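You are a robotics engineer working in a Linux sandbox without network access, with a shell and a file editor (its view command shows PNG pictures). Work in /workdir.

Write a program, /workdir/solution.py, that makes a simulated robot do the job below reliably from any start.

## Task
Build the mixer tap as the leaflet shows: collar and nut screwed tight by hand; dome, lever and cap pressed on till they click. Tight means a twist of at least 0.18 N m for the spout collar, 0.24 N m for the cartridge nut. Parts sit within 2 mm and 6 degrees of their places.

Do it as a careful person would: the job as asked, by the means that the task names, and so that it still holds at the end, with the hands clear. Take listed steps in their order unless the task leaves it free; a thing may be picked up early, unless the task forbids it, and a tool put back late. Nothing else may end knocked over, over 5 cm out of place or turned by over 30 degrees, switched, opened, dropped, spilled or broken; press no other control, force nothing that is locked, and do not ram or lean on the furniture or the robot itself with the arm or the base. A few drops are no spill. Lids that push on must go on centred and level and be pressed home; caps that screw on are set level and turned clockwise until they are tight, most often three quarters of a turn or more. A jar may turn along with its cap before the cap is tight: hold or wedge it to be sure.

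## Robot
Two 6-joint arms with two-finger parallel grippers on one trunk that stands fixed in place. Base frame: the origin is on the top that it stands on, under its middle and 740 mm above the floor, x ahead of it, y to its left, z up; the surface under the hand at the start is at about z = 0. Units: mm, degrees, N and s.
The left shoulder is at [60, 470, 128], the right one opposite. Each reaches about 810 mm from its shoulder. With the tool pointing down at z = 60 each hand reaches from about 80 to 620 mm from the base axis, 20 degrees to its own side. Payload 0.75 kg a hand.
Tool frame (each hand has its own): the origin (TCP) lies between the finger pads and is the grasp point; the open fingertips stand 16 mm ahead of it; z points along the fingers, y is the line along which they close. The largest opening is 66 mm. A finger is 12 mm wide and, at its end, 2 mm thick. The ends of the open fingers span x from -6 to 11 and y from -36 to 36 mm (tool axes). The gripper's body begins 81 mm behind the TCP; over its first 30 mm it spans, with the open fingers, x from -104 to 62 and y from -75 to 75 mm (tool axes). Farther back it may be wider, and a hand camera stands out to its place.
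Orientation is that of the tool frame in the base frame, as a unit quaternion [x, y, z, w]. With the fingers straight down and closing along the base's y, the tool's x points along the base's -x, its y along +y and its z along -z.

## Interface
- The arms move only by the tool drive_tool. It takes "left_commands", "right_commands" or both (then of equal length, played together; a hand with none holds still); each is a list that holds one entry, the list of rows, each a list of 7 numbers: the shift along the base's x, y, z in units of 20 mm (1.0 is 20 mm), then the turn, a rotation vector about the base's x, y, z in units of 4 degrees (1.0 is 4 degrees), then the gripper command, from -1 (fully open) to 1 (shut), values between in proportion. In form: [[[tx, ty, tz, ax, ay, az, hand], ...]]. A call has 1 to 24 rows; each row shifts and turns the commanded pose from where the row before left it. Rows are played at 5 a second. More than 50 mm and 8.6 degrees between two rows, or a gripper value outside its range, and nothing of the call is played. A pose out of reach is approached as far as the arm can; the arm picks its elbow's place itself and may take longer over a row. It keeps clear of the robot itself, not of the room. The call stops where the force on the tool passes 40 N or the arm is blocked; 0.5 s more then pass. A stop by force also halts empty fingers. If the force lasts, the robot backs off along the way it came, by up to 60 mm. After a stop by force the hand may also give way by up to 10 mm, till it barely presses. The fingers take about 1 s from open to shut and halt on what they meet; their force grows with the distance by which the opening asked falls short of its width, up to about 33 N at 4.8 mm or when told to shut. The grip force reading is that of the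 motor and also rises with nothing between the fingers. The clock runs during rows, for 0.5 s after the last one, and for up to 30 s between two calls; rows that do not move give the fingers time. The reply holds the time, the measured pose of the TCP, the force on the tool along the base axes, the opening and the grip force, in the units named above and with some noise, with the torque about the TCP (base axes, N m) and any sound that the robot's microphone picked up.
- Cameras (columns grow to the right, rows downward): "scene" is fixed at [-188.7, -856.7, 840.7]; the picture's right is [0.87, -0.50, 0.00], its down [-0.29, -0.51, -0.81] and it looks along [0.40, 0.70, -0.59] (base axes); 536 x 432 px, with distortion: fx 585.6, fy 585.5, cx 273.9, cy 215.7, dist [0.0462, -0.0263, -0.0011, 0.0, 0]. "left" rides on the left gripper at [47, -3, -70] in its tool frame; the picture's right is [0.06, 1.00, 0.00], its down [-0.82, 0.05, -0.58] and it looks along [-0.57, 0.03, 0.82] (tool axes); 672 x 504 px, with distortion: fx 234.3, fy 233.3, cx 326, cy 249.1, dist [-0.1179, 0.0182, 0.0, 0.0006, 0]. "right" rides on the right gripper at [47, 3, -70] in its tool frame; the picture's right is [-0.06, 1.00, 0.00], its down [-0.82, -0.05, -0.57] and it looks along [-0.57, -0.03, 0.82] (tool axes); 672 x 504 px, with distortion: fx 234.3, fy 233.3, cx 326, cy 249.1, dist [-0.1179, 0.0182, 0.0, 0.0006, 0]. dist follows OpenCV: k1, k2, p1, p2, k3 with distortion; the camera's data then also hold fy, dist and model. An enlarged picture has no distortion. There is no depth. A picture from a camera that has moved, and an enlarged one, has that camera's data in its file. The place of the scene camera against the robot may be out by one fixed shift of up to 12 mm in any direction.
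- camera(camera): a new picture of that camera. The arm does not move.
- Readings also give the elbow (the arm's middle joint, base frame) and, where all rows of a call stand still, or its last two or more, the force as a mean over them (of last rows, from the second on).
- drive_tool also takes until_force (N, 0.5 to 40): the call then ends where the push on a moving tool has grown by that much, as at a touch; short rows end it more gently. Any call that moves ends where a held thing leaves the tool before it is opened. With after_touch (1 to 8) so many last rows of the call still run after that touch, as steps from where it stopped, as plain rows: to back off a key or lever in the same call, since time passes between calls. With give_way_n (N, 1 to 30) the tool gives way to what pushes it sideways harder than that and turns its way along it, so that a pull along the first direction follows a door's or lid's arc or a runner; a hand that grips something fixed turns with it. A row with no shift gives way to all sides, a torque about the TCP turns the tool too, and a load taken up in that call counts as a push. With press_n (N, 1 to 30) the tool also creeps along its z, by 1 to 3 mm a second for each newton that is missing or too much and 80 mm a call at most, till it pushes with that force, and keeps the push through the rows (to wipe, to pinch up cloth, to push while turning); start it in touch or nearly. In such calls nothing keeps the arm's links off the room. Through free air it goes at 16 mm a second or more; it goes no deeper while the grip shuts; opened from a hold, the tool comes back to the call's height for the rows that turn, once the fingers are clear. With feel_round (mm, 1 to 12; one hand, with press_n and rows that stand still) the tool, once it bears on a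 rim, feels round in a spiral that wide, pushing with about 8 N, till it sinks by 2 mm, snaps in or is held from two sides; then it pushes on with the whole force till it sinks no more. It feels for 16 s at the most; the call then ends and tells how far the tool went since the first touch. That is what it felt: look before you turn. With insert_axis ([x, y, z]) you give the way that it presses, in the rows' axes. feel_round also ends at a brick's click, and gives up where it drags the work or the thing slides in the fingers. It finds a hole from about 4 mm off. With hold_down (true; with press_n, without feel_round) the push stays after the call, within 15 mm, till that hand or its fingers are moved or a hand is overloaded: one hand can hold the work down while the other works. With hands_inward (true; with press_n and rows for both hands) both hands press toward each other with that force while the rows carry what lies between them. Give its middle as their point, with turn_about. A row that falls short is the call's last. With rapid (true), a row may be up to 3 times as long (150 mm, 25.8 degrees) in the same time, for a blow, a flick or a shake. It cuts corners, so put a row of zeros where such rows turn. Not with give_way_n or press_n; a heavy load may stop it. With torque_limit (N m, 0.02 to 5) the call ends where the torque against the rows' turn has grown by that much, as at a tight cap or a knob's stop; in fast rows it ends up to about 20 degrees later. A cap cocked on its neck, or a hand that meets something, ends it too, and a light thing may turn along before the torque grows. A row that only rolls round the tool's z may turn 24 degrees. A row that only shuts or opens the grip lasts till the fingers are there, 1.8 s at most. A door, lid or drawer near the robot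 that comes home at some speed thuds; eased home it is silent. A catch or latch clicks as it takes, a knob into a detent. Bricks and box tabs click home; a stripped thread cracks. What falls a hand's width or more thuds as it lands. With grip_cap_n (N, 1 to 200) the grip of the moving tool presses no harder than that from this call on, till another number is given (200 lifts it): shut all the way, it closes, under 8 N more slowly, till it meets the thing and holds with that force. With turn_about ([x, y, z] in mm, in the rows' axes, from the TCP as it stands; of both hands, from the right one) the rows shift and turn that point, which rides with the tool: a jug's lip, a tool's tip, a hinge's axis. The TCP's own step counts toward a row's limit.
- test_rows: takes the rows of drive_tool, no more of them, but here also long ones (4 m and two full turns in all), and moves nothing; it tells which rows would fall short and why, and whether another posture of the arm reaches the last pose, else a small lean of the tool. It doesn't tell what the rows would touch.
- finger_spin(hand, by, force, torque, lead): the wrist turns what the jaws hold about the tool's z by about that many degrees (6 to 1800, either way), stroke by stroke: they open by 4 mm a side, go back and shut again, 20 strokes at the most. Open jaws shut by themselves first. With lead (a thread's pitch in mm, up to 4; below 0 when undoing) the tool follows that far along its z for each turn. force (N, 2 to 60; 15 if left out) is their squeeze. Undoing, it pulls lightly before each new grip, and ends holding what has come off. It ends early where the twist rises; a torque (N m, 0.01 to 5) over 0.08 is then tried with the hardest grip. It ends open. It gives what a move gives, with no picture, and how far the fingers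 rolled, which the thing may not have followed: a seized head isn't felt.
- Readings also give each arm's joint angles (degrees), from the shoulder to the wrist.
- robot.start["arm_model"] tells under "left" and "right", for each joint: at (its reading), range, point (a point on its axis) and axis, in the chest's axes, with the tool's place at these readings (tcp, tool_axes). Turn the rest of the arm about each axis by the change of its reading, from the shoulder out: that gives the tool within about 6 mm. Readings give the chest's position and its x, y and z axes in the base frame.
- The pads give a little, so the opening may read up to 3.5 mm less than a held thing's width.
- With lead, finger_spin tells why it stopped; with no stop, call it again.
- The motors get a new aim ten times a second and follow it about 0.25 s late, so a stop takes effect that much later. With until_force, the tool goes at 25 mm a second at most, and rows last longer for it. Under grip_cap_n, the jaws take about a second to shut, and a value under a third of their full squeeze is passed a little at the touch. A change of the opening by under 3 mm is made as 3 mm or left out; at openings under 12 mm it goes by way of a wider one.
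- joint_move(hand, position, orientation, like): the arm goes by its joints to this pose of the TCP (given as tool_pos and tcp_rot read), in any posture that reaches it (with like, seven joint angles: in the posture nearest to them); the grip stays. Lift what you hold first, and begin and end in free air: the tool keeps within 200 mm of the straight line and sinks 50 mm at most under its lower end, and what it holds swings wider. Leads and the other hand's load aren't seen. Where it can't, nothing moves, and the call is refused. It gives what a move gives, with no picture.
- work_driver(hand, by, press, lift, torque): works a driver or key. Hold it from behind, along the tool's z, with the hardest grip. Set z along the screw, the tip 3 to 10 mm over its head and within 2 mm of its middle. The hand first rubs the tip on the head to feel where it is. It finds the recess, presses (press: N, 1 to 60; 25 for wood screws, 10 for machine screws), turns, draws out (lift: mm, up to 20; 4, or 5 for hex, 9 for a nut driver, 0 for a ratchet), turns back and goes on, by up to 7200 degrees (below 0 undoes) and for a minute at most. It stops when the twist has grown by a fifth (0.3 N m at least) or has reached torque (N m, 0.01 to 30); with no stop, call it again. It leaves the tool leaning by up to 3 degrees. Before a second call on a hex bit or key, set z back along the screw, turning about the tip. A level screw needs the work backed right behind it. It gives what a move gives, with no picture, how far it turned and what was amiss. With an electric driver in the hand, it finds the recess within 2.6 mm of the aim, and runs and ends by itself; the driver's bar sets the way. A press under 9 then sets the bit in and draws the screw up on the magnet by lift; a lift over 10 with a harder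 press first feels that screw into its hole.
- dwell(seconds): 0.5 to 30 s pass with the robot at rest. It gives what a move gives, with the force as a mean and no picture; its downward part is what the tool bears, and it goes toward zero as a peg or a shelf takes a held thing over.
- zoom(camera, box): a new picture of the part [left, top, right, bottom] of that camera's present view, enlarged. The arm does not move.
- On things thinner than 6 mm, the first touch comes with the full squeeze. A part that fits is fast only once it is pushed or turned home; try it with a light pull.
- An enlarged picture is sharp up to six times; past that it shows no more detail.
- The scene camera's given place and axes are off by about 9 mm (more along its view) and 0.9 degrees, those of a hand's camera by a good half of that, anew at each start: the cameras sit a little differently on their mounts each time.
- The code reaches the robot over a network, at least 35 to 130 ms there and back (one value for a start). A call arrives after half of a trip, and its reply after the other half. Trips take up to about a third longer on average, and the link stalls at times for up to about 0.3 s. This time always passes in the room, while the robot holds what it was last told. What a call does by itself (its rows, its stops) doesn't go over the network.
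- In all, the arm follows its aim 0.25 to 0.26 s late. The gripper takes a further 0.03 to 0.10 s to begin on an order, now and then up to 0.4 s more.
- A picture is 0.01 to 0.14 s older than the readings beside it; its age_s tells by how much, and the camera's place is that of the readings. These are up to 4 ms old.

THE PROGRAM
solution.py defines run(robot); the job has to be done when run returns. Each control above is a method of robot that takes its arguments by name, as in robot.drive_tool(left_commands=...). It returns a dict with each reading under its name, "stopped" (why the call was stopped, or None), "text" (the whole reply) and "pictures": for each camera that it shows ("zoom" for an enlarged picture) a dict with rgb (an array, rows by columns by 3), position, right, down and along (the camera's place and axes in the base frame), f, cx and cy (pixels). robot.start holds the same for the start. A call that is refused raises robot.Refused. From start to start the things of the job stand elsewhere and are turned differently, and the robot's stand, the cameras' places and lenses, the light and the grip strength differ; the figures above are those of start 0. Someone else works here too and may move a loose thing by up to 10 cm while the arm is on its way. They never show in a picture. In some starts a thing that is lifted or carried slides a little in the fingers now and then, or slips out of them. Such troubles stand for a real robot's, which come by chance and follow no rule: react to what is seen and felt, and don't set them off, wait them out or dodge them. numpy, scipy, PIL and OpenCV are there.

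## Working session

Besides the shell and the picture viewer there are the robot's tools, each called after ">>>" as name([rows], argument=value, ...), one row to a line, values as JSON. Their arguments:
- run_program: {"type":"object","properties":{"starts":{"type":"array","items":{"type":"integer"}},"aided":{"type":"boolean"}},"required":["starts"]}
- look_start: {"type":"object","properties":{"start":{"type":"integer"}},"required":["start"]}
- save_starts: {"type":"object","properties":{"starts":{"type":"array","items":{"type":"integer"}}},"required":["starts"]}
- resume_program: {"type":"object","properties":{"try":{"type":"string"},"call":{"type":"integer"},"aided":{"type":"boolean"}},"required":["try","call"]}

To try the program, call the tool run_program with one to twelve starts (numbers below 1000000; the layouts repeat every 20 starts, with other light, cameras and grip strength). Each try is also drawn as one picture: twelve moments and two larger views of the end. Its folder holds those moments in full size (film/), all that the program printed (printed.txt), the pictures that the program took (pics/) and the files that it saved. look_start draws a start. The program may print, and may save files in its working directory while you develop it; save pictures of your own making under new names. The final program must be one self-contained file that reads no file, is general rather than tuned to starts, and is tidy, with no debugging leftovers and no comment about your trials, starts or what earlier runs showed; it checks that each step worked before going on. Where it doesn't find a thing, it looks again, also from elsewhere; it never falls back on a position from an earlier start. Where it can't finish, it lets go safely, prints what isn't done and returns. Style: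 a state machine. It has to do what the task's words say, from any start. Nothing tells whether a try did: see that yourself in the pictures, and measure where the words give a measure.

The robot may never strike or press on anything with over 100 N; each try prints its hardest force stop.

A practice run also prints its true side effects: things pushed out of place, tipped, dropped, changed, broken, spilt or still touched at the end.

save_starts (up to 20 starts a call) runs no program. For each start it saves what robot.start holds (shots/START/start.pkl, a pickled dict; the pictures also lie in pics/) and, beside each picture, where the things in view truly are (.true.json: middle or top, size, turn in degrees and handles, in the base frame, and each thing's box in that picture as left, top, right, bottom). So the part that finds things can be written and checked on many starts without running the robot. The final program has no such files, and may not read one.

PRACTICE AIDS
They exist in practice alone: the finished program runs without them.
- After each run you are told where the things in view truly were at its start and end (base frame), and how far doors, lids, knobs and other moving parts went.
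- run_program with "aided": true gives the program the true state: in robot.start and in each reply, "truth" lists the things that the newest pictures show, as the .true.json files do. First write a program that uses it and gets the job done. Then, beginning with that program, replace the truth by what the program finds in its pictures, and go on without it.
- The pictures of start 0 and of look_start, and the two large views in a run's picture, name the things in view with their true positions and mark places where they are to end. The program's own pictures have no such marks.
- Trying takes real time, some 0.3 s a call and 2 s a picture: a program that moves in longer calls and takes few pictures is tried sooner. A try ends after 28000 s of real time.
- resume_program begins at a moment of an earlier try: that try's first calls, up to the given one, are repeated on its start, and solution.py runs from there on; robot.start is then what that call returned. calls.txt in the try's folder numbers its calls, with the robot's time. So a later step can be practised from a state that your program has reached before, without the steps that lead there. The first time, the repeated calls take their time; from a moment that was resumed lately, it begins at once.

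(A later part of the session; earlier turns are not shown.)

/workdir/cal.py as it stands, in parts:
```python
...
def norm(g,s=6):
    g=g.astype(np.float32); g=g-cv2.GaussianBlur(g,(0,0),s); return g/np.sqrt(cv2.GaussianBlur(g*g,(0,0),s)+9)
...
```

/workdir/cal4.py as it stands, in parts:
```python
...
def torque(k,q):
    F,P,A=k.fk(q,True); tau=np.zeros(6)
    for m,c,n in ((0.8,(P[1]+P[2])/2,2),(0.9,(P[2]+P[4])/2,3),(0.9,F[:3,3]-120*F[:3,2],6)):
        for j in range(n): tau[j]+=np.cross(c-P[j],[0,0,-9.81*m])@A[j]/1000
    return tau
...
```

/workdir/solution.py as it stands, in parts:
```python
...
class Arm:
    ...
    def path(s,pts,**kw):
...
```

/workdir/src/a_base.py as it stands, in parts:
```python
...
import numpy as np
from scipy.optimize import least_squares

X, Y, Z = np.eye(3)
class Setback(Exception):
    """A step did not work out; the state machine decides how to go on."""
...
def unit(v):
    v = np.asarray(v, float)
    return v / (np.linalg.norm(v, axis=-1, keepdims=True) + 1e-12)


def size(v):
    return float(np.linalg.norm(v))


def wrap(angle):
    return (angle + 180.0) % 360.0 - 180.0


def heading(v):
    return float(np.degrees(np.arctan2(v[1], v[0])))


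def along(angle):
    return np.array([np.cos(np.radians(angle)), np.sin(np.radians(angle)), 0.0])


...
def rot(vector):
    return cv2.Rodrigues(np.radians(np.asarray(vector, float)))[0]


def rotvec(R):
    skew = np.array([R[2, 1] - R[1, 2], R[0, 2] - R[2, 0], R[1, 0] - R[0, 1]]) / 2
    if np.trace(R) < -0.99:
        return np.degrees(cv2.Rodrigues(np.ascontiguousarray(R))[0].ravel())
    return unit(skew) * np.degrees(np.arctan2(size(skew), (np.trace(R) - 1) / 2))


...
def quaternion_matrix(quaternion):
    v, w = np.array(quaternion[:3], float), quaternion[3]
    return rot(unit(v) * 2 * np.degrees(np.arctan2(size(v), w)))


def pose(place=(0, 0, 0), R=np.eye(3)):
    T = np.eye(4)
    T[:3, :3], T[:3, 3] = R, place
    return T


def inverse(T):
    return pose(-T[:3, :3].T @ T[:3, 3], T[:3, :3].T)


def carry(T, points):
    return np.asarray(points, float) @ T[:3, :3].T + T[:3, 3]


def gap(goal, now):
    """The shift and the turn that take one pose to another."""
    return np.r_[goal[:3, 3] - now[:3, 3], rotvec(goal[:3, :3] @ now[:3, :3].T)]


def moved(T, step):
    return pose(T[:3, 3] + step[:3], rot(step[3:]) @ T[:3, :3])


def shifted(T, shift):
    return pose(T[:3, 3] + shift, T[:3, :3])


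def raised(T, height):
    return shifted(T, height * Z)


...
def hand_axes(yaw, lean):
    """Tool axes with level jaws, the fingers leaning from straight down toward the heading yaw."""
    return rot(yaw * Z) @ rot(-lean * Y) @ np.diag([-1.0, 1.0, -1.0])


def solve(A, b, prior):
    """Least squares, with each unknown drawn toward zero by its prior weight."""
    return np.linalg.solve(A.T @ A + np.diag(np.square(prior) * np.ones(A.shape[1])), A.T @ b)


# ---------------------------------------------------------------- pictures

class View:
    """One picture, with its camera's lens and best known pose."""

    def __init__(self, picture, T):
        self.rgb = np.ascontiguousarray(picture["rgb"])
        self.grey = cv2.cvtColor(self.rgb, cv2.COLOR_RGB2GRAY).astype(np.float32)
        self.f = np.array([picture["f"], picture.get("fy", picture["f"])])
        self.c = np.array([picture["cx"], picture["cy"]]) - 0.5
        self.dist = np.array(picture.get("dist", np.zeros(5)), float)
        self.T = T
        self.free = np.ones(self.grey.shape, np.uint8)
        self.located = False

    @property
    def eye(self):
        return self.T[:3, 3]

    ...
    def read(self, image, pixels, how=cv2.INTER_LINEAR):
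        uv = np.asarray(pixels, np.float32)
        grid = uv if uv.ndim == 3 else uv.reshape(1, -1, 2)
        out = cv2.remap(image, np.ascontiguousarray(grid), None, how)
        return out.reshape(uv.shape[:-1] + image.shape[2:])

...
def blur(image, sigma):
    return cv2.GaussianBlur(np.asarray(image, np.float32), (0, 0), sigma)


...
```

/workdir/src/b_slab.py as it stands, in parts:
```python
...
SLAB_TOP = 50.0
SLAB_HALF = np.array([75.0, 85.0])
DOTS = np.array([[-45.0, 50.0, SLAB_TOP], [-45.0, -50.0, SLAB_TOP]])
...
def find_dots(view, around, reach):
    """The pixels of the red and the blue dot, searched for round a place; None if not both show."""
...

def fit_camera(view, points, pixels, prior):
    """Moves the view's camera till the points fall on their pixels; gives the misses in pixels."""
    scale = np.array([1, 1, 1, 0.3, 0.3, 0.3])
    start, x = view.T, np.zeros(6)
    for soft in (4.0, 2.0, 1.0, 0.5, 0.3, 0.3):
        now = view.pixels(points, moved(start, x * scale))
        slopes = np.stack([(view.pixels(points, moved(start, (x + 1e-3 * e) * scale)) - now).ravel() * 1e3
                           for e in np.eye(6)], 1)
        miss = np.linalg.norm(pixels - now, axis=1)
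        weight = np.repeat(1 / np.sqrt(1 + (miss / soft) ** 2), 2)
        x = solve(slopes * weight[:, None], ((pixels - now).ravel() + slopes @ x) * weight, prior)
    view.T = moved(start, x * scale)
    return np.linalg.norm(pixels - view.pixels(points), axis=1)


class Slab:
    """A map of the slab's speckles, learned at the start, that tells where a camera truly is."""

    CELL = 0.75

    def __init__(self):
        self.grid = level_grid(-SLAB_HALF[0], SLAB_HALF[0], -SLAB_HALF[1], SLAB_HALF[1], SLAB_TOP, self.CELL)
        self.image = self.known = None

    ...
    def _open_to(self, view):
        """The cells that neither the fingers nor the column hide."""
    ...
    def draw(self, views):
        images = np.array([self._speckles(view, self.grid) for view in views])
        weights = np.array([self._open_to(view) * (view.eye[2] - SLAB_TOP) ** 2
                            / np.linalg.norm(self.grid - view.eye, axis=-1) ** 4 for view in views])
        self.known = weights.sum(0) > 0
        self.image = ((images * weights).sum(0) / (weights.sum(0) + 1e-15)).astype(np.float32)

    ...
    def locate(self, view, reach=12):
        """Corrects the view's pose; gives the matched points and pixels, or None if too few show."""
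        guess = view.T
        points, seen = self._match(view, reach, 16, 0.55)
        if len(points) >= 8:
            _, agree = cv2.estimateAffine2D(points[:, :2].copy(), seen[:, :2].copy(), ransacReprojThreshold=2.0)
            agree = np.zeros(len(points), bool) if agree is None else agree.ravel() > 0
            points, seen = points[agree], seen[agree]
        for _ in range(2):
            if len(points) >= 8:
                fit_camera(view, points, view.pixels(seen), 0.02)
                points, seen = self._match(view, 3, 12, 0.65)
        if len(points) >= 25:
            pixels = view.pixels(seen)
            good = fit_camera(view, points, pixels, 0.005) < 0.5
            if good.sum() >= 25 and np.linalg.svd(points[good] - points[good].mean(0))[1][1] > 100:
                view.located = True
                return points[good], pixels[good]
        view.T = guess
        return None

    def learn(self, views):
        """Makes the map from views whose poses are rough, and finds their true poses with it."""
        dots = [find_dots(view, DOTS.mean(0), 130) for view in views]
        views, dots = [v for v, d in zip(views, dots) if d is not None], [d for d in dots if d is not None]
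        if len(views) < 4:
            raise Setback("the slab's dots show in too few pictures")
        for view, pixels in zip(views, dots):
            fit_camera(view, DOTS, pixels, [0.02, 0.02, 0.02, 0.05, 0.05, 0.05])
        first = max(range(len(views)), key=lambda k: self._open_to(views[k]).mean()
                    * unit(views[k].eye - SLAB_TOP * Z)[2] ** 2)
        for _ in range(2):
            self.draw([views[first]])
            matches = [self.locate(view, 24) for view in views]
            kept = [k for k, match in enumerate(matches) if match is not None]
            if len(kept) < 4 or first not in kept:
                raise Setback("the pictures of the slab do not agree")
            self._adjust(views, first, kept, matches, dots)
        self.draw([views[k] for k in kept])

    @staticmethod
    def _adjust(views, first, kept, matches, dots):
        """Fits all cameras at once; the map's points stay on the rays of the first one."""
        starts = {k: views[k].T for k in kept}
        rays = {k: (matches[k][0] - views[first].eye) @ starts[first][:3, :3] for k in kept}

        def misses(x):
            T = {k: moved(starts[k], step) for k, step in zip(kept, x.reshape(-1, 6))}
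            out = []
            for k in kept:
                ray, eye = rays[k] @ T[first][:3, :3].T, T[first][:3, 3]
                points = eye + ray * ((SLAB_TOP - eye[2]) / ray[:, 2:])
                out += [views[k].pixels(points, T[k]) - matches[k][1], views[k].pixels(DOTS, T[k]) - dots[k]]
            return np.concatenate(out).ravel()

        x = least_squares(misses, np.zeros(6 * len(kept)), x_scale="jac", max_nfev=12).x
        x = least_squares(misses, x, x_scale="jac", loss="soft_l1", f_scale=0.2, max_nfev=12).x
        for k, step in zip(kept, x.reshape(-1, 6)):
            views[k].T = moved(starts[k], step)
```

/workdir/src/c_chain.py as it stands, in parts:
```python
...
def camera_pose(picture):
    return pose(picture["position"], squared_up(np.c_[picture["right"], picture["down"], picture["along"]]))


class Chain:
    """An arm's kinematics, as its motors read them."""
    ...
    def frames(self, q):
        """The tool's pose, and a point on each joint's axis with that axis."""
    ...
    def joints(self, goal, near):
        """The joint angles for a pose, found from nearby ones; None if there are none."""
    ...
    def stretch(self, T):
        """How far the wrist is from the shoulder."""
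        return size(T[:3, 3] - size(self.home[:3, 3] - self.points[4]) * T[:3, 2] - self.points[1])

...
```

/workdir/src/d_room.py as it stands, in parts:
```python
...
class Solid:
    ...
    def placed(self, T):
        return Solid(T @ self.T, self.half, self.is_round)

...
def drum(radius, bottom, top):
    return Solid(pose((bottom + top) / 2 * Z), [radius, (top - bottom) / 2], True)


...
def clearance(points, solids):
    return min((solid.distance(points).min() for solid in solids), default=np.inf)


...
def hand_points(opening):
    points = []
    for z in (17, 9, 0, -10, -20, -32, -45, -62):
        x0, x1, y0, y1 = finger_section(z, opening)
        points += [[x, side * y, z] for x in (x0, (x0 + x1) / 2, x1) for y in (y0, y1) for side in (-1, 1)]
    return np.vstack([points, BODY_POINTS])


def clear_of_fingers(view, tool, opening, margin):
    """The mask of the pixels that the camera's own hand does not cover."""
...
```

View /workdir/v/a.png

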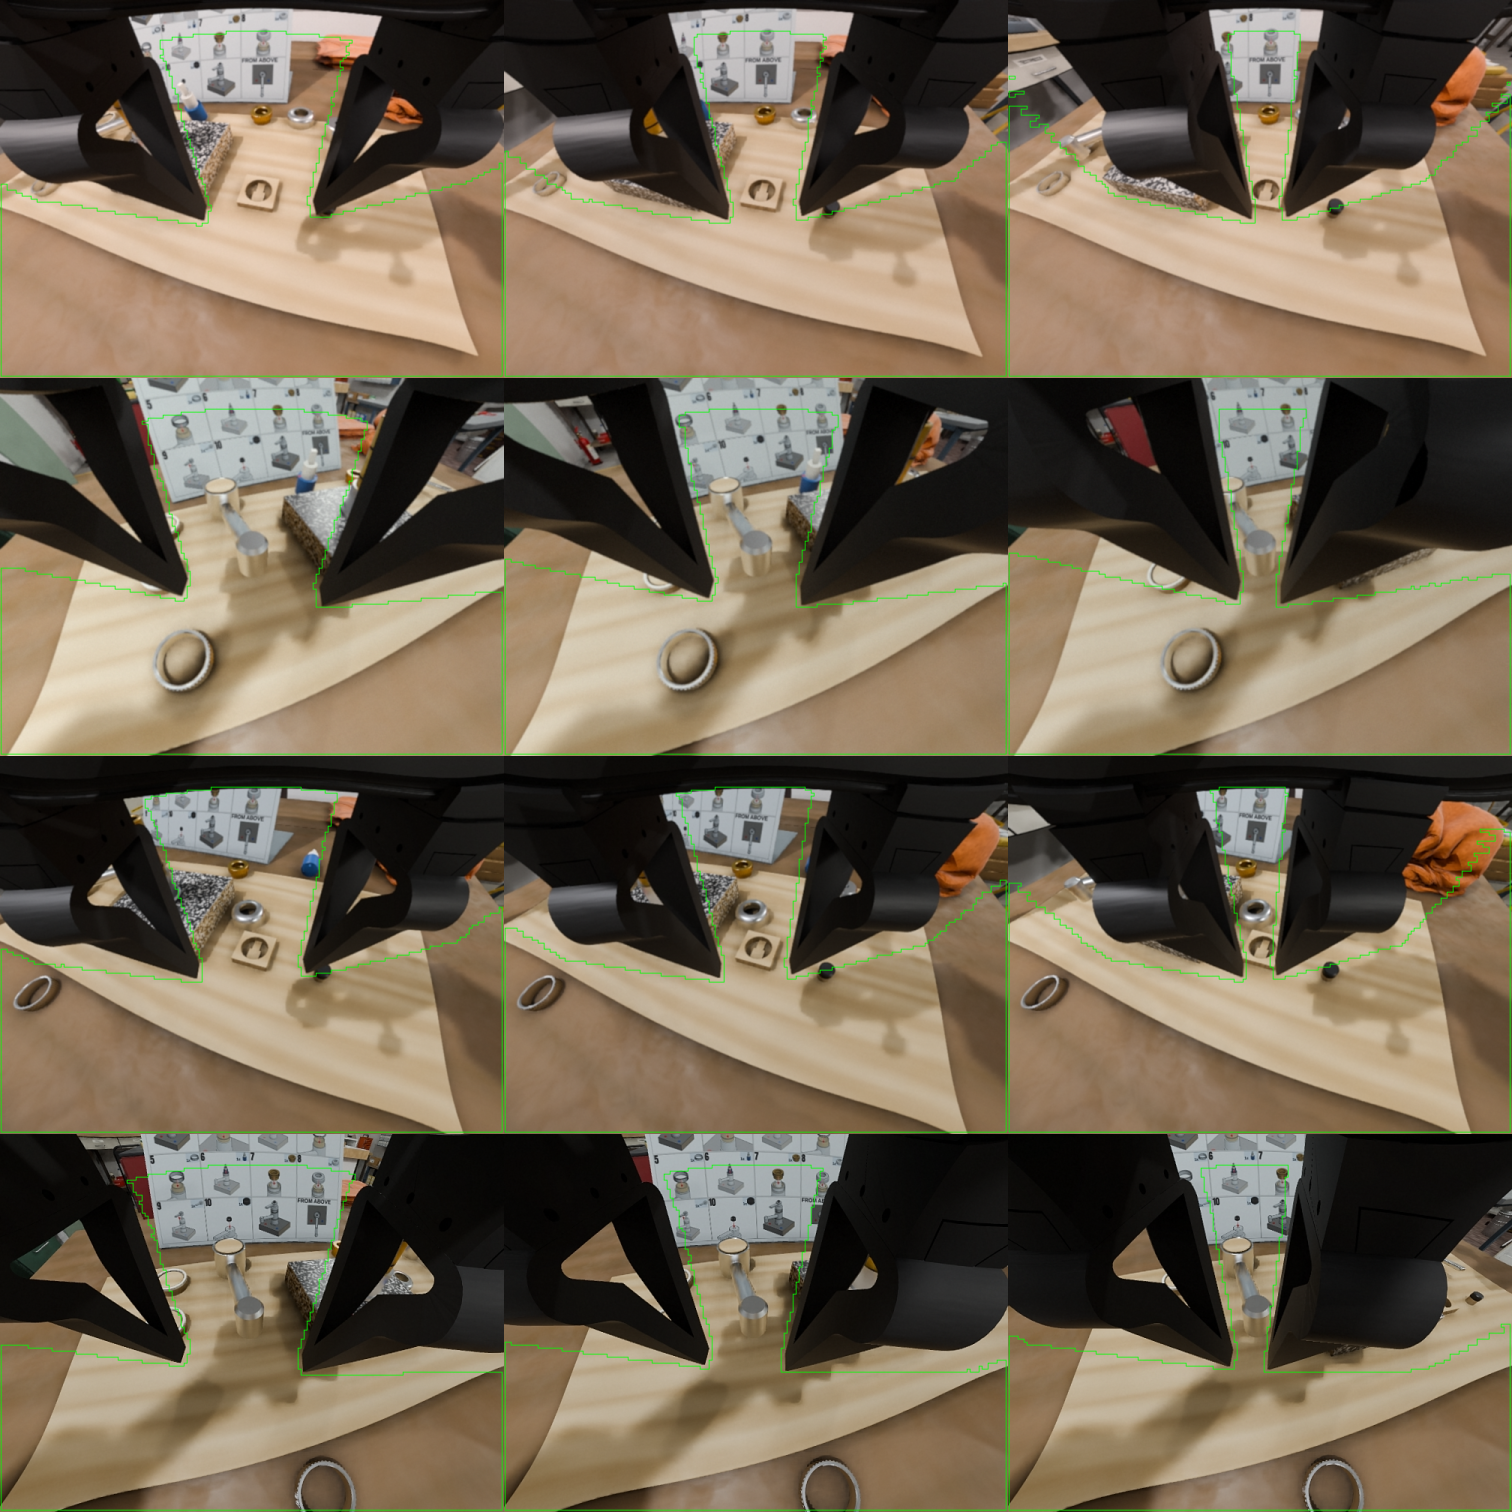

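```bash
cd /workdir && cat > src/e_arm.py <<'EOF'


# ---------------------------------------------------------------- one arm

ROW_UNITS = np.array([20.0, 20.0, 20.0, 4.0, 4.0, 4.0])
STIFFNESS = np.array([0.75, 4.6, 4.0, 0.17, 0.65, 0.18])    # N m a degree
FRICTION = np.array([0.07, 0.45, 0.27, 0.10, 0.17, 0.15])   # degrees that a moving joint trails by
WORK_PLACE = np.array([370.0, -30.0, 0.0])                  # in the base frame: where to look first


class Rig:
    """The robot with its newest readings, and the things round it."""

    def __init__(self, robot):
        self.robot, self.reading = robot, robot.start
        self.slab = Slab()
        self.solids = {"table": [box([-900, -900, -100], [900, 900, 0])]}
        self.arms = [Arm(self, "left"), Arm(self, "right")]

    def call(self, name, **arguments):
        try:
            reply = getattr(self.robot, name)(**arguments)
        except self.robot.Refused as refusal:
            raise Setback(f"{name} was refused: {refusal}")
        if "left_tool_pos" in reply:
            self.reading = reply
        return reply

    def obstacles(self, skip=()):
        return [solid for name, solids in self.solids.items() if name not in skip for solid in solids]


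def eased(count):
    """Shares of a way, one a row, that start and end gently."""
    return (1 - np.cos(np.linspace(0, np.pi, max(2, int(np.ceil(1.4 * count)) + 1) + 1)[1:])) / 2


class Arm:
    """Moves a hand to true poses: it knows the errors of its readings, and how its joints give."""

    def __init__(self, rig, hand):
        self.rig, self.hand, self.chain = rig, hand, Chain(rig.robot.start, hand)
        self.given_mount = inverse(self.chain.tool(self.q)) @ camera_pose(rig.robot.start["pictures"][hand])
        self.mount, self.offsets, self.base = self.given_mount, np.zeros(6), pose(-WORK_PLACE)
        self.sightings = []
        self.aim = None
        self.lag = np.array([-FRICTION, FRICTION])
        self.way = np.ones(6, int)
        self.jaws = OPEN
        self.cargo = np.zeros((0, 3))
        self.burden = (np.zeros(3), 0.0)

    # what the arm knows of itself

    def reads(self, name):
        return np.array(self.rig.reading[f"{self.hand}_{name}"], float)

    @property
    def other(self):
        return next(arm for arm in self.rig.arms if arm is not self)

    @property
    def q(self):
        q = self.reads("joint angles")[JOINTS]
        T, slopes = self.chain.slopes(q)
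        return q + solve(slopes[:3], self.reads("tool_pos") - T[:3, 3], 3.0)

    @property
    def tool(self):
        return self.tool_at(self.q)

    @property
    def shoulder(self):
        return carry(self.base, self.chain.points[1])

    def tool_at(self, q):
        return self.base @ self.chain.tool(q + self.offsets)

    def slopes(self, q, point=np.zeros(3)):
        slopes = self.chain.slopes(q + self.offsets, point)[1]
        return np.vstack([self.base[:3, :3] @ slopes[:3], self.base[:3, :3] @ slopes[3:]])

    def posture(self, T, near=None):
        """The joint angles for a true pose; None unless the arm reaches it with ease."""
        T = inverse(self.base) @ T
        if not 220 < self.chain.stretch(T) < REACH - 2:
            return None
        if near is None:
            near = np.array([-heading(T[:3, 3] - 200 * T[:3, 2] - self.chain.points[1]), 15, 80, 0, 60, 0])
        q = self.chain.joints(T, near + self.offsets)
        if q is None:
            return None
        q = wrap(q + [0, 0, 0, 180, -2 * q[4], 180] if q[4] < 0 else q) - self.offsets
        inside = (q > self.chain.limits[:, 0] + 6).all() and (q < self.chain.limits[:, 1] - 6).all()
        at_ease = q[4] > 18 and abs(q[3]) < 115 and self.chain.stretch(self.chain.tool(q)) < REACH + 5
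        return q if inside and at_ease else None

    def calibrate(self):
        """Fits the joints' offsets, the arm's stand and the camera's mount to the slab's sightings."""
        def parts(x):
            return x[:6], moved(pose(-WORK_PLACE), x[6:12]), moved(self.given_mount, x[12:])

        def misses(x):
            offsets, base, mount = parts(x)
            errors = [base @ self.chain.tool(q + offsets) @ mount @ inverse(seen) for q, seen in self.sightings]
            return np.ravel([np.r_[carry(E, SLAB_TOP * Z) - SLAB_TOP * Z, 4 * rotvec(E[:3, :3])] for E in errors]) / 0.2

        spread = np.array([2, 2, 2, 3, 3, 3, 200, 200, 5, 0.5, 0.5, 30, 8, 8, 8, 0.5, 0.5, 0.5])
        x = descend(misses, 1 / spread, (np.inf, np.inf, 10, 4, 4))
        self.offsets, self.base, self.mount = parts(x)
        return np.median(np.abs(misses(x))) * 0.2

    def solids(self):
        """The room that this arm takes up."""
        T, points, _ = self.chain.frames(self.q + self.offsets)
        points = carry(self.base, points)
        hand = HAND_BODY + [box([-28, -60, -81], [32, 60, -30]), box([-15, -48, -30], [22, 48, 18])]
        return ([solid.placed(self.base @ T) for solid in hand]
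                + [rod(45, points[a], points[b]) for a, b in ((0, 1), (1, 2), (2, 4))])

    def outline(self, q, opening=None):
        """Points on the hand, on what it carries and on the forearm."""
        T, points, _ = self.chain.frames(q + self.offsets)
        forearm = points[2] + np.outer(np.linspace(0, 1, 6), points[4] - points[2])
        hand = np.vstack([hand_points(self.jaws if opening is None else opening), self.cargo])
        return carry(self.base, np.vstack([carry(T, hand)] + [forearm + 30 * d for d in (X, -X, Y, -Y, -Z)]))

    # moving

    def take_command(self):
        """Sets the commanded pose to a known one, in free air."""
        place, turn = self.reads("tool_pos") + 12 * Z, self.reads("tcp_rot")
        self.rig.call("joint_move", hand=self.hand, position=place.tolist(), orientation=turn.tolist(),
                      like=self.reads("joint angles").tolist())
        self.aim = pose(place, quaternion_matrix(turn))

    def give(self, q, point, wrench):
        """How far each joint yields when a point of the tool exerts a force and a torque."""
        slopes = self.slopes(q, point)
        return (np.degrees(slopes[:3]).T @ wrench[:3] / 1000 + slopes[3:].T @ wrench[3:]) / STIFFNESS

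    def command(self, q):
        """The joint angles to ask for, so that the joints come to rest at q."""
        sag = -self.chain.weight(q) / STIFFNESS
        return (q + sag + self.lag[self.way, np.arange(6)]
                + self.give(q, self.burden[0], np.r_[0, 0, self.burden[1], 0, 0, 0]))

    def send(self, commands, rest=0, **options):
        """Plays commanded joint angles, one a row, and then rests for some rows."""
        grip, rows = 1 - 2 * self.jaws / OPEN, []
        for command in commands:
            step = gap(self.chain.tool(command), self.aim)
            pieces = int(max(size(step[:3]) / 48, size(step[3:]) / 8.4)) + 1
            rows += [[*(step / ROW_UNITS / pieces).tolist(), grip]] * pieces
            self.aim = moved(self.aim, step)
        rows += [[0.0] * 6 + [grip]] * rest
        for first in range(0, len(rows), 24):
            reply = self.rig.call("drive_tool", **{self.hand + "_commands": [rows[first:first + 24]]}, **options)
            if reply["stopped"]:
                self.aim = pose(self.reads("tool_pos"), quaternion_matrix(self.reads("tcp_rot")))
                raise Setback(f"the {self.hand} arm stopped: {reply['stopped']}")

    def follow(self, postures, rest=2, learn=True):
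        """Goes through these joint angles, one a row, making up for sag and friction."""
        start = before = self.q
        commands, travelled = [], np.zeros(6)
        for q in postures:
            moving = np.abs(q - before) > 0.004
            way = np.where(moving, q > before, self.way)
            travelled = np.where(way == self.way, travelled, 0) + np.abs(q - before) * moving
            self.way, before = way, q
            commands.append(self.command(q))
        self.send(commands, rest)
        if learn:
            short = postures[-1] - self.q
            stuck = (np.abs(self.q - start) < 0.3 * np.abs(short)) & (travelled > 0)
            change = np.where(stuck, short + 0.25 * FRICTION * np.sign(short), 0.7 * short) * (travelled > 0)
            self.lag[self.way, np.arange(6)] += np.clip(change, -0.3, 0.3)

    def line(self, start, goal, step, near):
        """The joint angles along a straight way, about step mm apart; None if the arm can't keep to it."""
        way, postures = gap(goal, start), []
        for share in eased(max(size(way[:3]), 4 * size(way[3:])) / step):
            near = self.posture(moved(start, share * way), near)
            if near is None:
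                return None
            postures.append(near)
        return postures

    def glide(self, goal, step=8.0, **how):
        postures = self.line(self.tool, goal, step, self.q)
        if postures is None:
            raise Setback(f"the {self.hand} arm can't reach along its way")
        self.follow(postures, **how)

    def _lifted(self, q, height):
        """A posture this much higher, drawn in toward the shoulder as far as needed."""
        T = raised(self.tool_at(q), height)
        inward = unit((self.shoulder - T[:3, 3]) * [1, 1, 0])
        postures = (self.posture(shifted(T, back * inward), q) for back in range(0, int(height) + 1, 15))
        return next((found for found in postures if found is not None), None)

    def _leg(self, a, b, step):
        way = gap(self.tool_at(b), self.tool_at(a))
        length = max(size(way[:3]), 5 * size(way[3:]), 4 * np.abs(b - a).max())
        return [a + share * (b - a) for share in eased(length / step)]

    def route(self, goal, skip=(), margin=14.0):
        """The corners of a way to a posture that keeps clear of everything; None if there is none."""
        solids, start = self.rig.obstacles(skip) + self.other.solids(), self.q
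        tight = [np.array([min(margin, solid.distance(self.outline(q)).min() - 2) for solid in solids])
                 for q in (start, goal)]

        def is_clear(a, b):
            for q in self._leg(a, b, 14):
                near = [size(self.tool_at(q)[:3, 3] - self.tool_at(end)[:3, 3]) / 5 for end in (start, goal)]
                points, needs = self.outline(q), np.minimum(np.minimum(tight[0] + near[0], tight[1] + near[1]), margin)
                if any(solid.distance(points).min() < need for solid, need in zip(solids, needs)):
                    return False
            return True

        heights = [self.tool_at(q)[2, 3] for q in (start, goal)]
        for level in (-np.inf, max(heights), 130, 180, 230, 280, 330):
            corners = [self._lifted(q, level - z) if level > z + 5 else q for q, z in zip((start, goal), heights)]
            if all(corner is not None for corner in corners):
                corners = [start, *corners, goal]
                legs = [(a, b) for a, b in zip(corners, corners[1:]) if a is not b]
                if all(is_clear(a, b) for a, b in legs):
                    return legs
        return None

    def travel(self, goal, skip=(), step=34.0, rest=2):
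        legs = self.route(goal, skip)
        if legs is None:
            raise Setback(f"the {self.hand} arm finds no free way")
        self.follow([q for a, b in legs for q in self._leg(a, b, step)], rest, learn=False)

    def settle(self, goal, point=np.zeros(3), within=0.4, slack=1.5):
        """Nudges a point of the tool onto its place; height and turn may stay off by the slack."""
        weights = np.array([1, 1, *[within / slack] * 4]) * [1, 1, 1, 2, 2, 2]
        for _ in range(10):
            q, now = self.q, self.tool
            miss = np.r_[carry(goal, point) - carry(now, point), gap(goal, now)[3:]] * weights
            if size(miss[:2]) < within and size(miss[2:]) < within:
                return True
            slopes = self.slopes(q, point) * weights[:, None]
            step = solve(slopes, miss, 0.02)
            for joint in (2, 5, 3, 1):
                free = np.abs(step) > 0
                free[joint] = False
                fewer = solve(slopes * free, miss, 0.02)
                step = fewer if size(slopes @ fewer - miss) < 0.6 * within else step
            self.follow([q + step / 2, q + step], rest=2)
        return False

    def set_jaws(self, opening, rest=7, **options):
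        self.jaws = opening
        self.send([], rest, **options)

    # seeing

    def _view(self, picture):
        q = self.chain.joints(camera_pose(picture) @ inverse(self.given_mount), self.q)
        view = View(picture, self.tool_at(q) @ self.mount)
        view.q, view.arm = q, self
        view.free = clear_of_fingers(view, self.tool_at(q), float(self.reads("opening")), 1.0)
        return view

    def picture(self):
        return self._view(self.rig.call("camera", camera=self.hand)["pictures"][self.hand])

    def close_up(self, points):
        """An enlarged picture of these points."""
        lens = View(self.rig.robot.start["pictures"][self.hand], self.tool @ self.mount)
        pixels, full = lens.pixels(points), np.array(lens.grey.shape[::-1])
        extent = full * np.clip(((pixels.max(0) - pixels.min(0)) / full).max(), 1 / 6, 1)
        corner = np.clip((pixels.max(0) + pixels.min(0) - extent) / 2, 0, full - extent)
        frame = np.r_[corner, corner + extent].astype(int).tolist()
        return self._view(self.rig.call("zoom", camera=self.hand, box=frame)["pictures"]["zoom"])

    def facing(self, target, distance, yaw, lean, roll=0.0, aside=12.0):
        """The tool's pose that has a target in clear view, just past the fingertips."""
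        R = hand_axes(yaw, lean) @ rot(roll * Z)
        return pose(target - R @ (self.mount[:3, 3] + distance * rot(-aside * Y) @ Z), R)
EOF
python - <<'EOF'
import re
p='/workdir/src/a_base.py'; s=open(p).read()
s=s.replace("from scipy.optimize import least_squares\n","")
s=s.replace('''    return np.linalg.solve(A.T @ A + np.diag(np.square(prior) * np.ones(A.shape[1])), A.T @ b)
''','''    return np.linalg.solve(A.T @ A + np.diag(np.square(prior) * np.ones(A.shape[1])), A.T @ b)


def linearised(function, x):
    """A function's values at x, and their slopes."""
    now = function(x)
    return now, np.stack([(function(x + 1e-3 * e) - now) * 1e3 for e in np.eye(len(x))], 1)


def descend(misses, prior, softness):
    """Finds the unknowns that make the misses small; misses beyond the softness count for less."""
    x = np.zeros(len(prior))
    for soft in softness:
        now, slopes = linearised(misses, x)
        weight = 1 / np.sqrt(1 + (now / soft) ** 2)
        x = solve(slopes * weight[:, None], (slopes @ x - now) * weight, prior)
    return x
''')
open(p,'w').write(s)
p='/workdir/src/b_slab.py'; s=open(p).read()
a=s.index('def fit_camera'); b=s.index('class Slab')
s=s[:a]+'''def fit_camera(view, points, pixels, prior):
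    """Moves the view's camera till the points fall on their pixels; gives the misses in pixels."""
    step = descend(lambda x: (view.pixels(points, moved(view.T, x)) - pixels).ravel(),
                   np.repeat(prior, 3), (np.inf, 2.0, 1.0, 0.5, 0.3))
    view.T = moved(view.T, step)
    return np.linalg.norm(pixels - view.pixels(points), axis=1)


'''+s[b:]
s=s.replace("fit_camera(view, points, view.pixels(seen), 0.02)","fit_camera(view, points, view.pixels(seen), (0.02, 0.06))").replace("fit_camera(view, points, pixels, 0.005)","fit_camera(view, points, pixels, (0.005, 0.015))")
a=s.index('    def learn')
s=s[:a]+'''    def learn(self, views):
        """Makes the map from views whose poses are rough, and finds their true poses with it."""
        dots = {view: find_dots(view, DOTS.mean(0), 150) for view in views}
        dots = {view: pixels for view, pixels in dots.items() if pixels is not None}
        for view, pixels in dots.items():
            fit_camera(view, DOTS, pixels, (0.02, 0.15))
        for first in sorted(dots, key=lambda view: -self._open_to(view).mean() * unit(view.eye - SLAB_TOP * Z)[2]):
            for _ in range(2):
                self.draw([first])
                matches = {view: self.locate(view, 24) for view in dots}
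                matches = {view: match for view, match in matches.items() if match is not None}
                if len(matches) < 4 or first not in matches:
                    break
                self._adjust(first, matches, dots)
            else:
                self.draw(list(matches))
                return True
        return False

    @staticmethod
    def _adjust(first, matches, dots):
        """Fits all cameras at once; the map's points stay on the rays of the first one."""
        views = list(matches)
        rays = {view: (matches[view][0] - first.eye) @ first.T[:3, :3] for view in views}

        def misses(view, x):
            T, anchor = moved(view.T, x[:6]), moved(first.T, x[6:])
            ray = rays[view] @ anchor[:3, :3].T
            points = anchor[:3, 3] + ray * ((SLAB_TOP - anchor[2, 3]) / ray[:, 2:])
            return np.r_[view.pixels(points, T) - matches[view][1], view.pixels(DOTS, T) - dots[view]].ravel()

        for soft in (np.inf, np.inf, 1.0, 0.4, 0.2, 0.2):
            blocks, values = [], []
            for k, view in enumerate(views):
                now, slopes = linearised(lambda x: misses(view, x), np.zeros(12))
                weight = 1 / np.sqrt(1 + (now / soft) ** 2)
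                block = np.zeros((len(now), len(views), 6))
                block[:, k] += slopes[:, :6]
                block[:, views.index(first)] += slopes[:, 6:]
                blocks.append(block.reshape(len(now), -1) * weight[:, None])
                values.append(-now * weight)
            for view, step in zip(views, solve(np.vstack(blocks), np.concatenate(values), 0.003).reshape(-1, 6)):
                view.T = moved(view.T, step)
'''
s=s.replace("                view.located = True\n","")
open(p,'w').write(s)
p='/workdir/src/a_base.py'; s=open(p).read()
s=s.replace("        self.located = False\n","        self.arm = self.q = None\n")
open(p,'w').write(s)
EOF
cat > src/f_survey.py <<'EOF'


# ---------------------------------------------------------------- finding the tap and calibrating on it

SURVEY = [(0, 30, 0, 330), (45, 40, 25, 300), (-35, 45, -20, 290),
          (-45, 10, 30, 260), (10, 5, -35, 290), (55, 12, -10, 250)]    # yaw, lean, roll, distance


def bearing(arm, place):
    return heading(place - arm.shoulder)


def rest_posture(arm):
    """Up near the shoulder, out of the other arm's way."""
    yaw = 0.55 * bearing(arm, np.zeros(3))
    return arm.posture(pose(arm.shoulder * [1, 1, 0] + 270 * along(yaw) + 250 * Z, hand_axes(yaw, 10)))


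def park(arm):
    goal = rest_posture(arm)
    if np.abs(goal - arm.q).max() > 8:
        arm.travel(goal, rest=0)


def survey_views(arm, target):
    """Pictures of a place from well above it, with the wrist turned this way and that."""
    views, inward = [], -np.sign(bearing(arm, target))
    for yaw, lean, roll, distance in SURVEY:
        for ease in range(0, 30, 5):
            T = arm.facing(target, distance, bearing(arm, target) + inward * yaw * (1 - ease / 60), lean + ease, roll)
            q = arm.posture(raised(T, max(0, 215 - T[2, 3])))
            if q is not None and arm.route(q) is not None:
                arm.travel(q, rest=5)
                views.append(arm.picture())
                break
    return views


def survey(rig):
    """Finds the tap, and learns where each hand and its camera truly are."""
    rig.solids["unseen"] = [box([-200, -450, 0], [200, 450, 110]), box([-120, -150, 0], [120, 150, 175]),
                            box([210, -450, 0], [600, 450, 290])]
    views = []
    for arm in rig.arms:
        arm.take_command()
    for target in ([0, 0, SLAB_TOP], [-60, 110, SLAB_TOP], [-60, -110, SLAB_TOP]):
        for arm in rig.arms:
            park(arm.other)
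            views += survey_views(arm, np.array(target))
        if calibrate_on_slab(rig, views):
            del rig.solids["unseen"]
            rig.solids["board"] = [box([*-BOARD_HALF, 0], [*BOARD_HALF, BOARD_TOP])]
            rig.solids["slab"] = [box([*-SLAB_HALF, 0], [*SLAB_HALF, SLAB_TOP])]
            rig.solids["column"] = [drum(26, SLAB_TOP, 90), drum(22.5, 90, COLUMN_TOP)]
            return views
    raise Setback("the tap body was not found")


def calibrate_on_slab(rig, views):
    for arm in rig.arms:
        own = [view for view in views if view.arm is arm]
        lit = blur(np.sort([view.grey for view in own], 0)[-2], 1) > 75 if len(own) > 1 else False
        for view in own:
            view.T = arm.tool_at(view.q) @ arm.mount
            view.free = cv2.erode(np.uint8(lit), np.ones((7, 7)), borderValue=0)
    if not rig.slab.learn(views):
        return False
    for arm in rig.arms:
        for _ in range(2):
            own = [view for view in views if view.arm is arm]
            arm.sightings = [(view.q, view.T) for view in own if rig.slab.locate(view, 24) is not None]
            if len(arm.sightings) < 2 or arm.calibrate() > 0.5:
                return False
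            for view in own:
                view.T = arm.tool_at(view.q) @ arm.mount
                view.free = clear_of_fingers(view, arm.tool_at(view.q), OPEN, 1.0)
    return all(len(arm.sightings) >= 5 for arm in rig.arms)
EOF
cat > src/z_dev.py <<'EOF'


# ================================================================ development only
import pickle, time, traceback
np.set_printoptions(precision=2, suppress=True, linewidth=170)
LOG = open('log.txt', 'w')
def say(*a):
    print(*a, file=LOG, flush=True)
class Rec:
    def __init__(s, robot):
        s._r = robot; s.start = robot.start; s.Refused = robot.Refused; s.log = [('start', {}, s._lite(robot.start))]; s.notes = []
    def _lite(s, r):
        r = dict(r); r['pictures'] = {k: {a: b for a, b in p.items() if a != 'rgb'} for k, p in r.get('pictures', {}).items()}; return r
    def __getattr__(s, n):
        def f(**kw):
            r = getattr(s._r, n)(**kw); s.log.append((n, kw, s._lite(r)))
            t = [l for l in r['text'].split('\n') if l and not l.startswith(('left', 'right', 'chest', 'time_s', 'taken', 'truth'))]
            if t and n not in ('camera', 'zoom'): say('   #', len(s.log) - 1, n, ' | '.join(t)[:300])
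            return r
        return f
    def dump(s): pickle.dump(s.log, open('log.pkl', 'wb')); pickle.dump(s.notes, open('notes.pkl', 'wb'))
VIEWS = []
_old_view = Arm._view
def _new_view(self, picture):
    v = _old_view(self, picture); VIEWS.append((len(self.rig.robot.log) - 1, v, self.tool_at(v.q), float(self.reads('opening')))); return v
Arm._view = _new_view
def dump_views(rig):
    pickle.dump(dict(views={i: dict(T=v.T, q=v.q, hand=v.arm.hand, tool=v.T @ inverse(v.arm.mount), opening=o) for i, v, T, o in VIEWS},
                     arms={a.hand: dict(offsets=a.offsets, base=a.base, mount=a.mount, sightings=a.sightings, lag=a.lag) for a in rig.arms},
                     slab=(rig.slab.image, rig.slab.known)), open('state.pkl', 'wb'))
def truth(rig, name):
    for n, kw, r in rig.robot.log[::-1]:
        t = [t for t in r.get('truth') or [] if t['name'] == name]
        if t: return t
def origin(rig):
    return np.array([*[t for t in rig.robot.start['truth'] if t['name'] == 'tap body'][0]['centre'][:2], 0.])
def run(robot):
    robot = Rec(robot); rig = Rig(robot)
    try: main(rig)
    except Exception: print(traceback.format_exc()[-900:]); say(traceback.format_exc())
    finally: robot.dump(); dump_views(rig)
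EOF
cat > build.sh <<'EOF'
#!/bin/sh
# build.sh [experiment.py]: with an argument builds a development version
cd /workdir
if [ -n "$1" ]; then cat src/[a-y]_*.py src/z_dev.py "$@" > solution.py; else cat src/[a-y]_*.py > solution.py; fi
python -m py_compile solution.py
EOF
chmod +x build.sh; mkdir -p exp; cat > exp/e1.py <<'EOF'
def look(arm, target, dist, dyaw, lean, rad):
    for extra in range(0, 50, 5):
        q = arm.posture(arm.facing(target, dist, bearing(arm, target) + dyaw, lean + extra))
        if q is not None and clearance(arm.outline(q), arm.rig.obstacles()) > 15 and arm.route(q):
            arm.travel(q, rest=5); return arm.close_up(target + rad * np.vstack([np.eye(3), -np.eye(3)]))
    say('no view', target, dyaw, lean)
def main(rig):
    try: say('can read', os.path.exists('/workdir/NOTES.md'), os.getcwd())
    except Exception as e: say(e)
    t = time.time(); survey(rig); say('survey', time.time() - t)
    for a in rig.arms: say(a.hand, len(a.sightings), a.calibrate(), a.offsets, gap(a.base, np.eye(4)), gap(a.mount, a.given_mount))
    L, R = rig.arms; o = origin(rig)
    rig.solids['leaflet'] = [box([215, -450, 0], [600, 450, 290])]
    rig.solids['spout'] = [box([-60, 140, 0], [150, 200, 100])]
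    c = lambda n, k=0: np.array(truth(rig, n)[k]['centre']) - o
    rig.solids['cart'] = [drum(25, 0, 100).placed(pose(c('tap cartridge') * [1, 1, 0]))]
    for a in (R, L):
        park(a.other)
        for k, (p, dy, lean) in enumerate((([0, 0, 215], 0, 30), ([0, 0, 200], 0, 30), ([2, 1, 200], 0, 30), ([0, 0, 200], 0, 30), ([0, -1, 200], 0, 30), ([0, 0, 210], 30, 35))):
            T = pose(p, hand_axes(bearing(a, np.zeros(3)) + dy, lean))
            if k == 0: a.travel(a.posture(T))
            else: a.glide(T, 4)
            e0 = gap(T, a.tool); n = len(rig.robot.log); ok = a.settle(T)
            say(a.hand, e0, ok, len(rig.robot.log) - n, gap(T, a.tool), a.reads('contact_force'), a.lag.ravel())
        if a is R:
            for n, r in (('tap cartridge', 55), ('cartridge nut', 32), ('dome cover', 36), ('tap lever', 75), ('lever cap', 18)):
                for dy, lean in ((0, -5), (30, 30), (-25, 50)): look(a, c(n), 150 + r, dy, lean, r)
            for dy, lean in ((0, 0), (30, 30)): look(a, np.array([0, 0, 150.]), 150, dy, lean, 35)
        else:
            for p, r in ((c('slide ring'), 34), (c('spout collar'), 36), (np.array([120, 170, 40.]), 40), (c('tap spout'), 120)):
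                for dy, lean in ((0, -5), (30, 30), (-25, 50)): look(a, p, 150 + r, dy, lean, r)
import os
EOF
./build.sh exp/e1.py
```

```text
(no output)
```

>>> run_program(starts=[0], aided=true)

```text
start 0: the program ran to its end; ended at 424 s after 200 calls; force stops 0; side effects: none; picture: runs/009_start0/film.png
truly, at the start (base frame, mm): slide ring middle [470.0, 255.0, 27.0], turned 180.0 degrees; tap spout middle [416.0, 155.0, 52.0], turned -90.0 degrees; slide ring middle [380.0, 255.0, 27.0], turned 180.0 degrees; tap cartridge middle [479.0, -133.0, 54.0], turned 5.0 degrees; spout collar middle [261.0, 224.0, 19.0], turned 115.0 degrees; cartridge nut middle [420.0, -175.0, 23.0], turned -90.0 degrees; dome cover middle [488.0, -208.0, 22.0], turned -101.0 degrees; tap lever middle [447.0, -275.0, 32.0], turned -90.0 degrees; lever cap middle [330.0, -265.0, 26.0], turned -90.0 degrees; tap body middle [370.0, -15.0, 87.0], turned -90.0 degrees; tap parts board middle [370.0, -15.0, 31.0], turned -90.0 degrees; mixer tap leaflet middle [672.0, -90.0, 133.0], turned -93.0 degrees
truly, at the end (base frame, mm): slide ring middle [470.0, 255.0, 27.0], turned 180.0 degrees; tap spout middle [416.0, 155.0, 52.0], turned -90.0 degrees; slide ring middle [380.0, 255.0, 27.0], turned 180.0 degrees; tap cartridge middle [479.0, -133.0, 54.0], turned 5.0 degrees; spout collar middle [261.0, 224.0, 19.0], turned 115.0 degrees; cartridge nut middle [420.0, -175.0, 23.0], turned -90.0 degrees; dome cover middle [488.0, -208.0, 22.0], turned -101.0 degrees; tap lever middle [447.0, -275.0, 32.0], turned -90.0 degrees; lever cap middle [330.0, -265.0, 26.0], turned -90.0 degrees; tap body middle [370.0, -15.0, 87.0], turned -90.0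 degrees; tap parts board middle [370.0, -15.0, 31.0], turned -90.0 degrees; orange t-shirt middle [672.0, -434.0, 44.0], its own corners (two of the hem, then the upper outer ends) [[680.0, -527.0, 3.0], [654.0, -423.0, 2.0], [801.0, -514.0, 12.0], [613.0, -502.0, 1.0]], the middle of its top edge [704.0, -323.0, 5.0], 12% lying open
```

```bash
cd /workdir && cat runs/009*/log.txt | cut -c1-260 | head -60
```

```text
can read True /workdir/runs/009_start0
survey 138.8655116558075
left 6 0.042368497391705555 [-0.    0.1   0.37 -0.31  0.68  2.8 ] [-366.9    16.11   -0.22    0.25   -0.31   -0.16] [ 0.27 -2.3   3.43  0.58  0.69 -0.07]
right 6 0.07953822318955678 [ 0.02  0.04 -0.16 -3.03 -1.66 -2.85] [-384.53   15.99   -2.27   -0.19   -0.      0.97] [ 7.59  7.17 -3.68 -0.76  0.04 -0.1 ]
right [ 0.43 -3.23  2.89  0.08 -0.32 -0.18] True 4 [-0.29 -0.21 -0.52  0.    0.1  -0.32] [ 1.6  2.3 -0.8] [-0.21 -0.85 -0.27 -0.11  0.03 -0.15  0.13  0.45  0.38  0.1   0.23  0.15]
right [ 0.07 -0.83 -2.36  0.01  0.05  0.12] True 4 [ 0.14 -0.    0.19  0.06 -0.54 -0.16] [ 2.5  4.  -0.4] [-0.15 -1.16 -0.27 -0.28 -0.31 -0.2   0.24  0.45  0.68  0.16  0.07  0.25]
right [-0.63 -1.59 -3.08 -0.28  0.01 -0.1 ] True 2 [ 0.07  0.05 -0.13  0.22 -0.34  0.49] [-0.6 -1.5  0.1] [-0.06 -1.16  0.03 -0.44 -0.61 -0.2   0.22  0.33  0.78  0.16 -0.01  0.36]
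right [ 1.94 -3.48 -1.45 -0.37  0.   -0.58] False 10 [ 0.45 -0.91 -1.25 -0.26  0.04  0.34] [-0.9 -2.5  0. ] [-0.36 -1.09 -0.18 -0.22 -0.08  0.11  0.05  0.6   0.77  0.08  0.27  0.36]
right [-0.42  1.07  0.71  0.21 -0.27  0.18] False 10 [-1.33 -0.44 -0.74 -0.01  0.43  0.21] [3.6 5.3 0.9] [-0.15 -1.19  0.03 -0.37 -0.42  0.07  0.12  0.63  0.94  0.23  0.18  0.36]
right [ 2.1  -2.97  0.42 -0.46 -0.64  0.21] False 10 [-0.24  0.24  0.49  0.4   0.08 -0.16] [ 2.2  1.8 -1.3] [-0.22 -1.06  0.05 -1.02 -0.16 -0.12  0.2   0.64  0.94 -0.37  0.41  0.39]
no view [ -40. -250.   26.] -25 50
left [-0.23  0.88 -1.58  0.37  0.16  0.03] False 10 [-0.76  0.39  2.96 -0.08  0.33  0.5 ] [-0.7  3.5 -1. ] [-0.14 -1.05 -0.27 -0.17  0.02 -0.15  0.11  0.47  0.54  0.1   0.47  0.15]
left [-0.91  0.21 -0.61  0.13  0.13 -0.18] False 10 [-1.45  1.47 -5.19  0.65  0.86  0.3 ] [ 1.9 -4.5  1.2] [-0.26 -0.96 -0.28 -0.17  0.05 -0.55  0.07  0.75  0.61  0.12  0.33  0.02]
left [ 0.29 -1.07  2.04 -0.42  0.05  0.34] False 10 [-0.03 -0.76  1.47 -0.16 -0.    0.13] [ 0.5 -2.7 -0.7] [-0.28 -1.18 -0.28 -0.29 -0.14 -0.61  0.1   0.57  0.41  0.48  0.15  0.2 ]
left [-0.75 -0.38 -2.09  0.21  0.22  0.02] True 2 [ 0.03  0.17  0.43 -0.24 -0.01  0.06] [-2.3  3.4 -0.3] [-0.28 -1.04 -0.28 -0.28 -0.14 -0.61  0.14  0.53  0.41  0.48  0.34  0.28]
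left [ 0.85  1.65 -0.95  0.34  0.02  0.03] False 10 [ 0.85 -0.59  4.23 -0.27 -0.33  0.55] [-1.1  3.  -0.8] [-0.1  -1.04 -0.22 -0.24 -0.05 -0.31  0.25  0.48  0.84  0.22  0.17  0.21]
left [-1.13  1.01 -3.73 -0.16  1.03 -0.02] False 10 [ 0.1  -0.14  0.86 -0.15 -0.25 -0.1 ] [ 0.1  0.1 -1.9] [-0.22 -1.19  0.08  0.25 -0.45 -0.47  0.08  0.36  0.54  0.77 -0.23  0.22]
no view [-109.  239.   19.] -25 50
```

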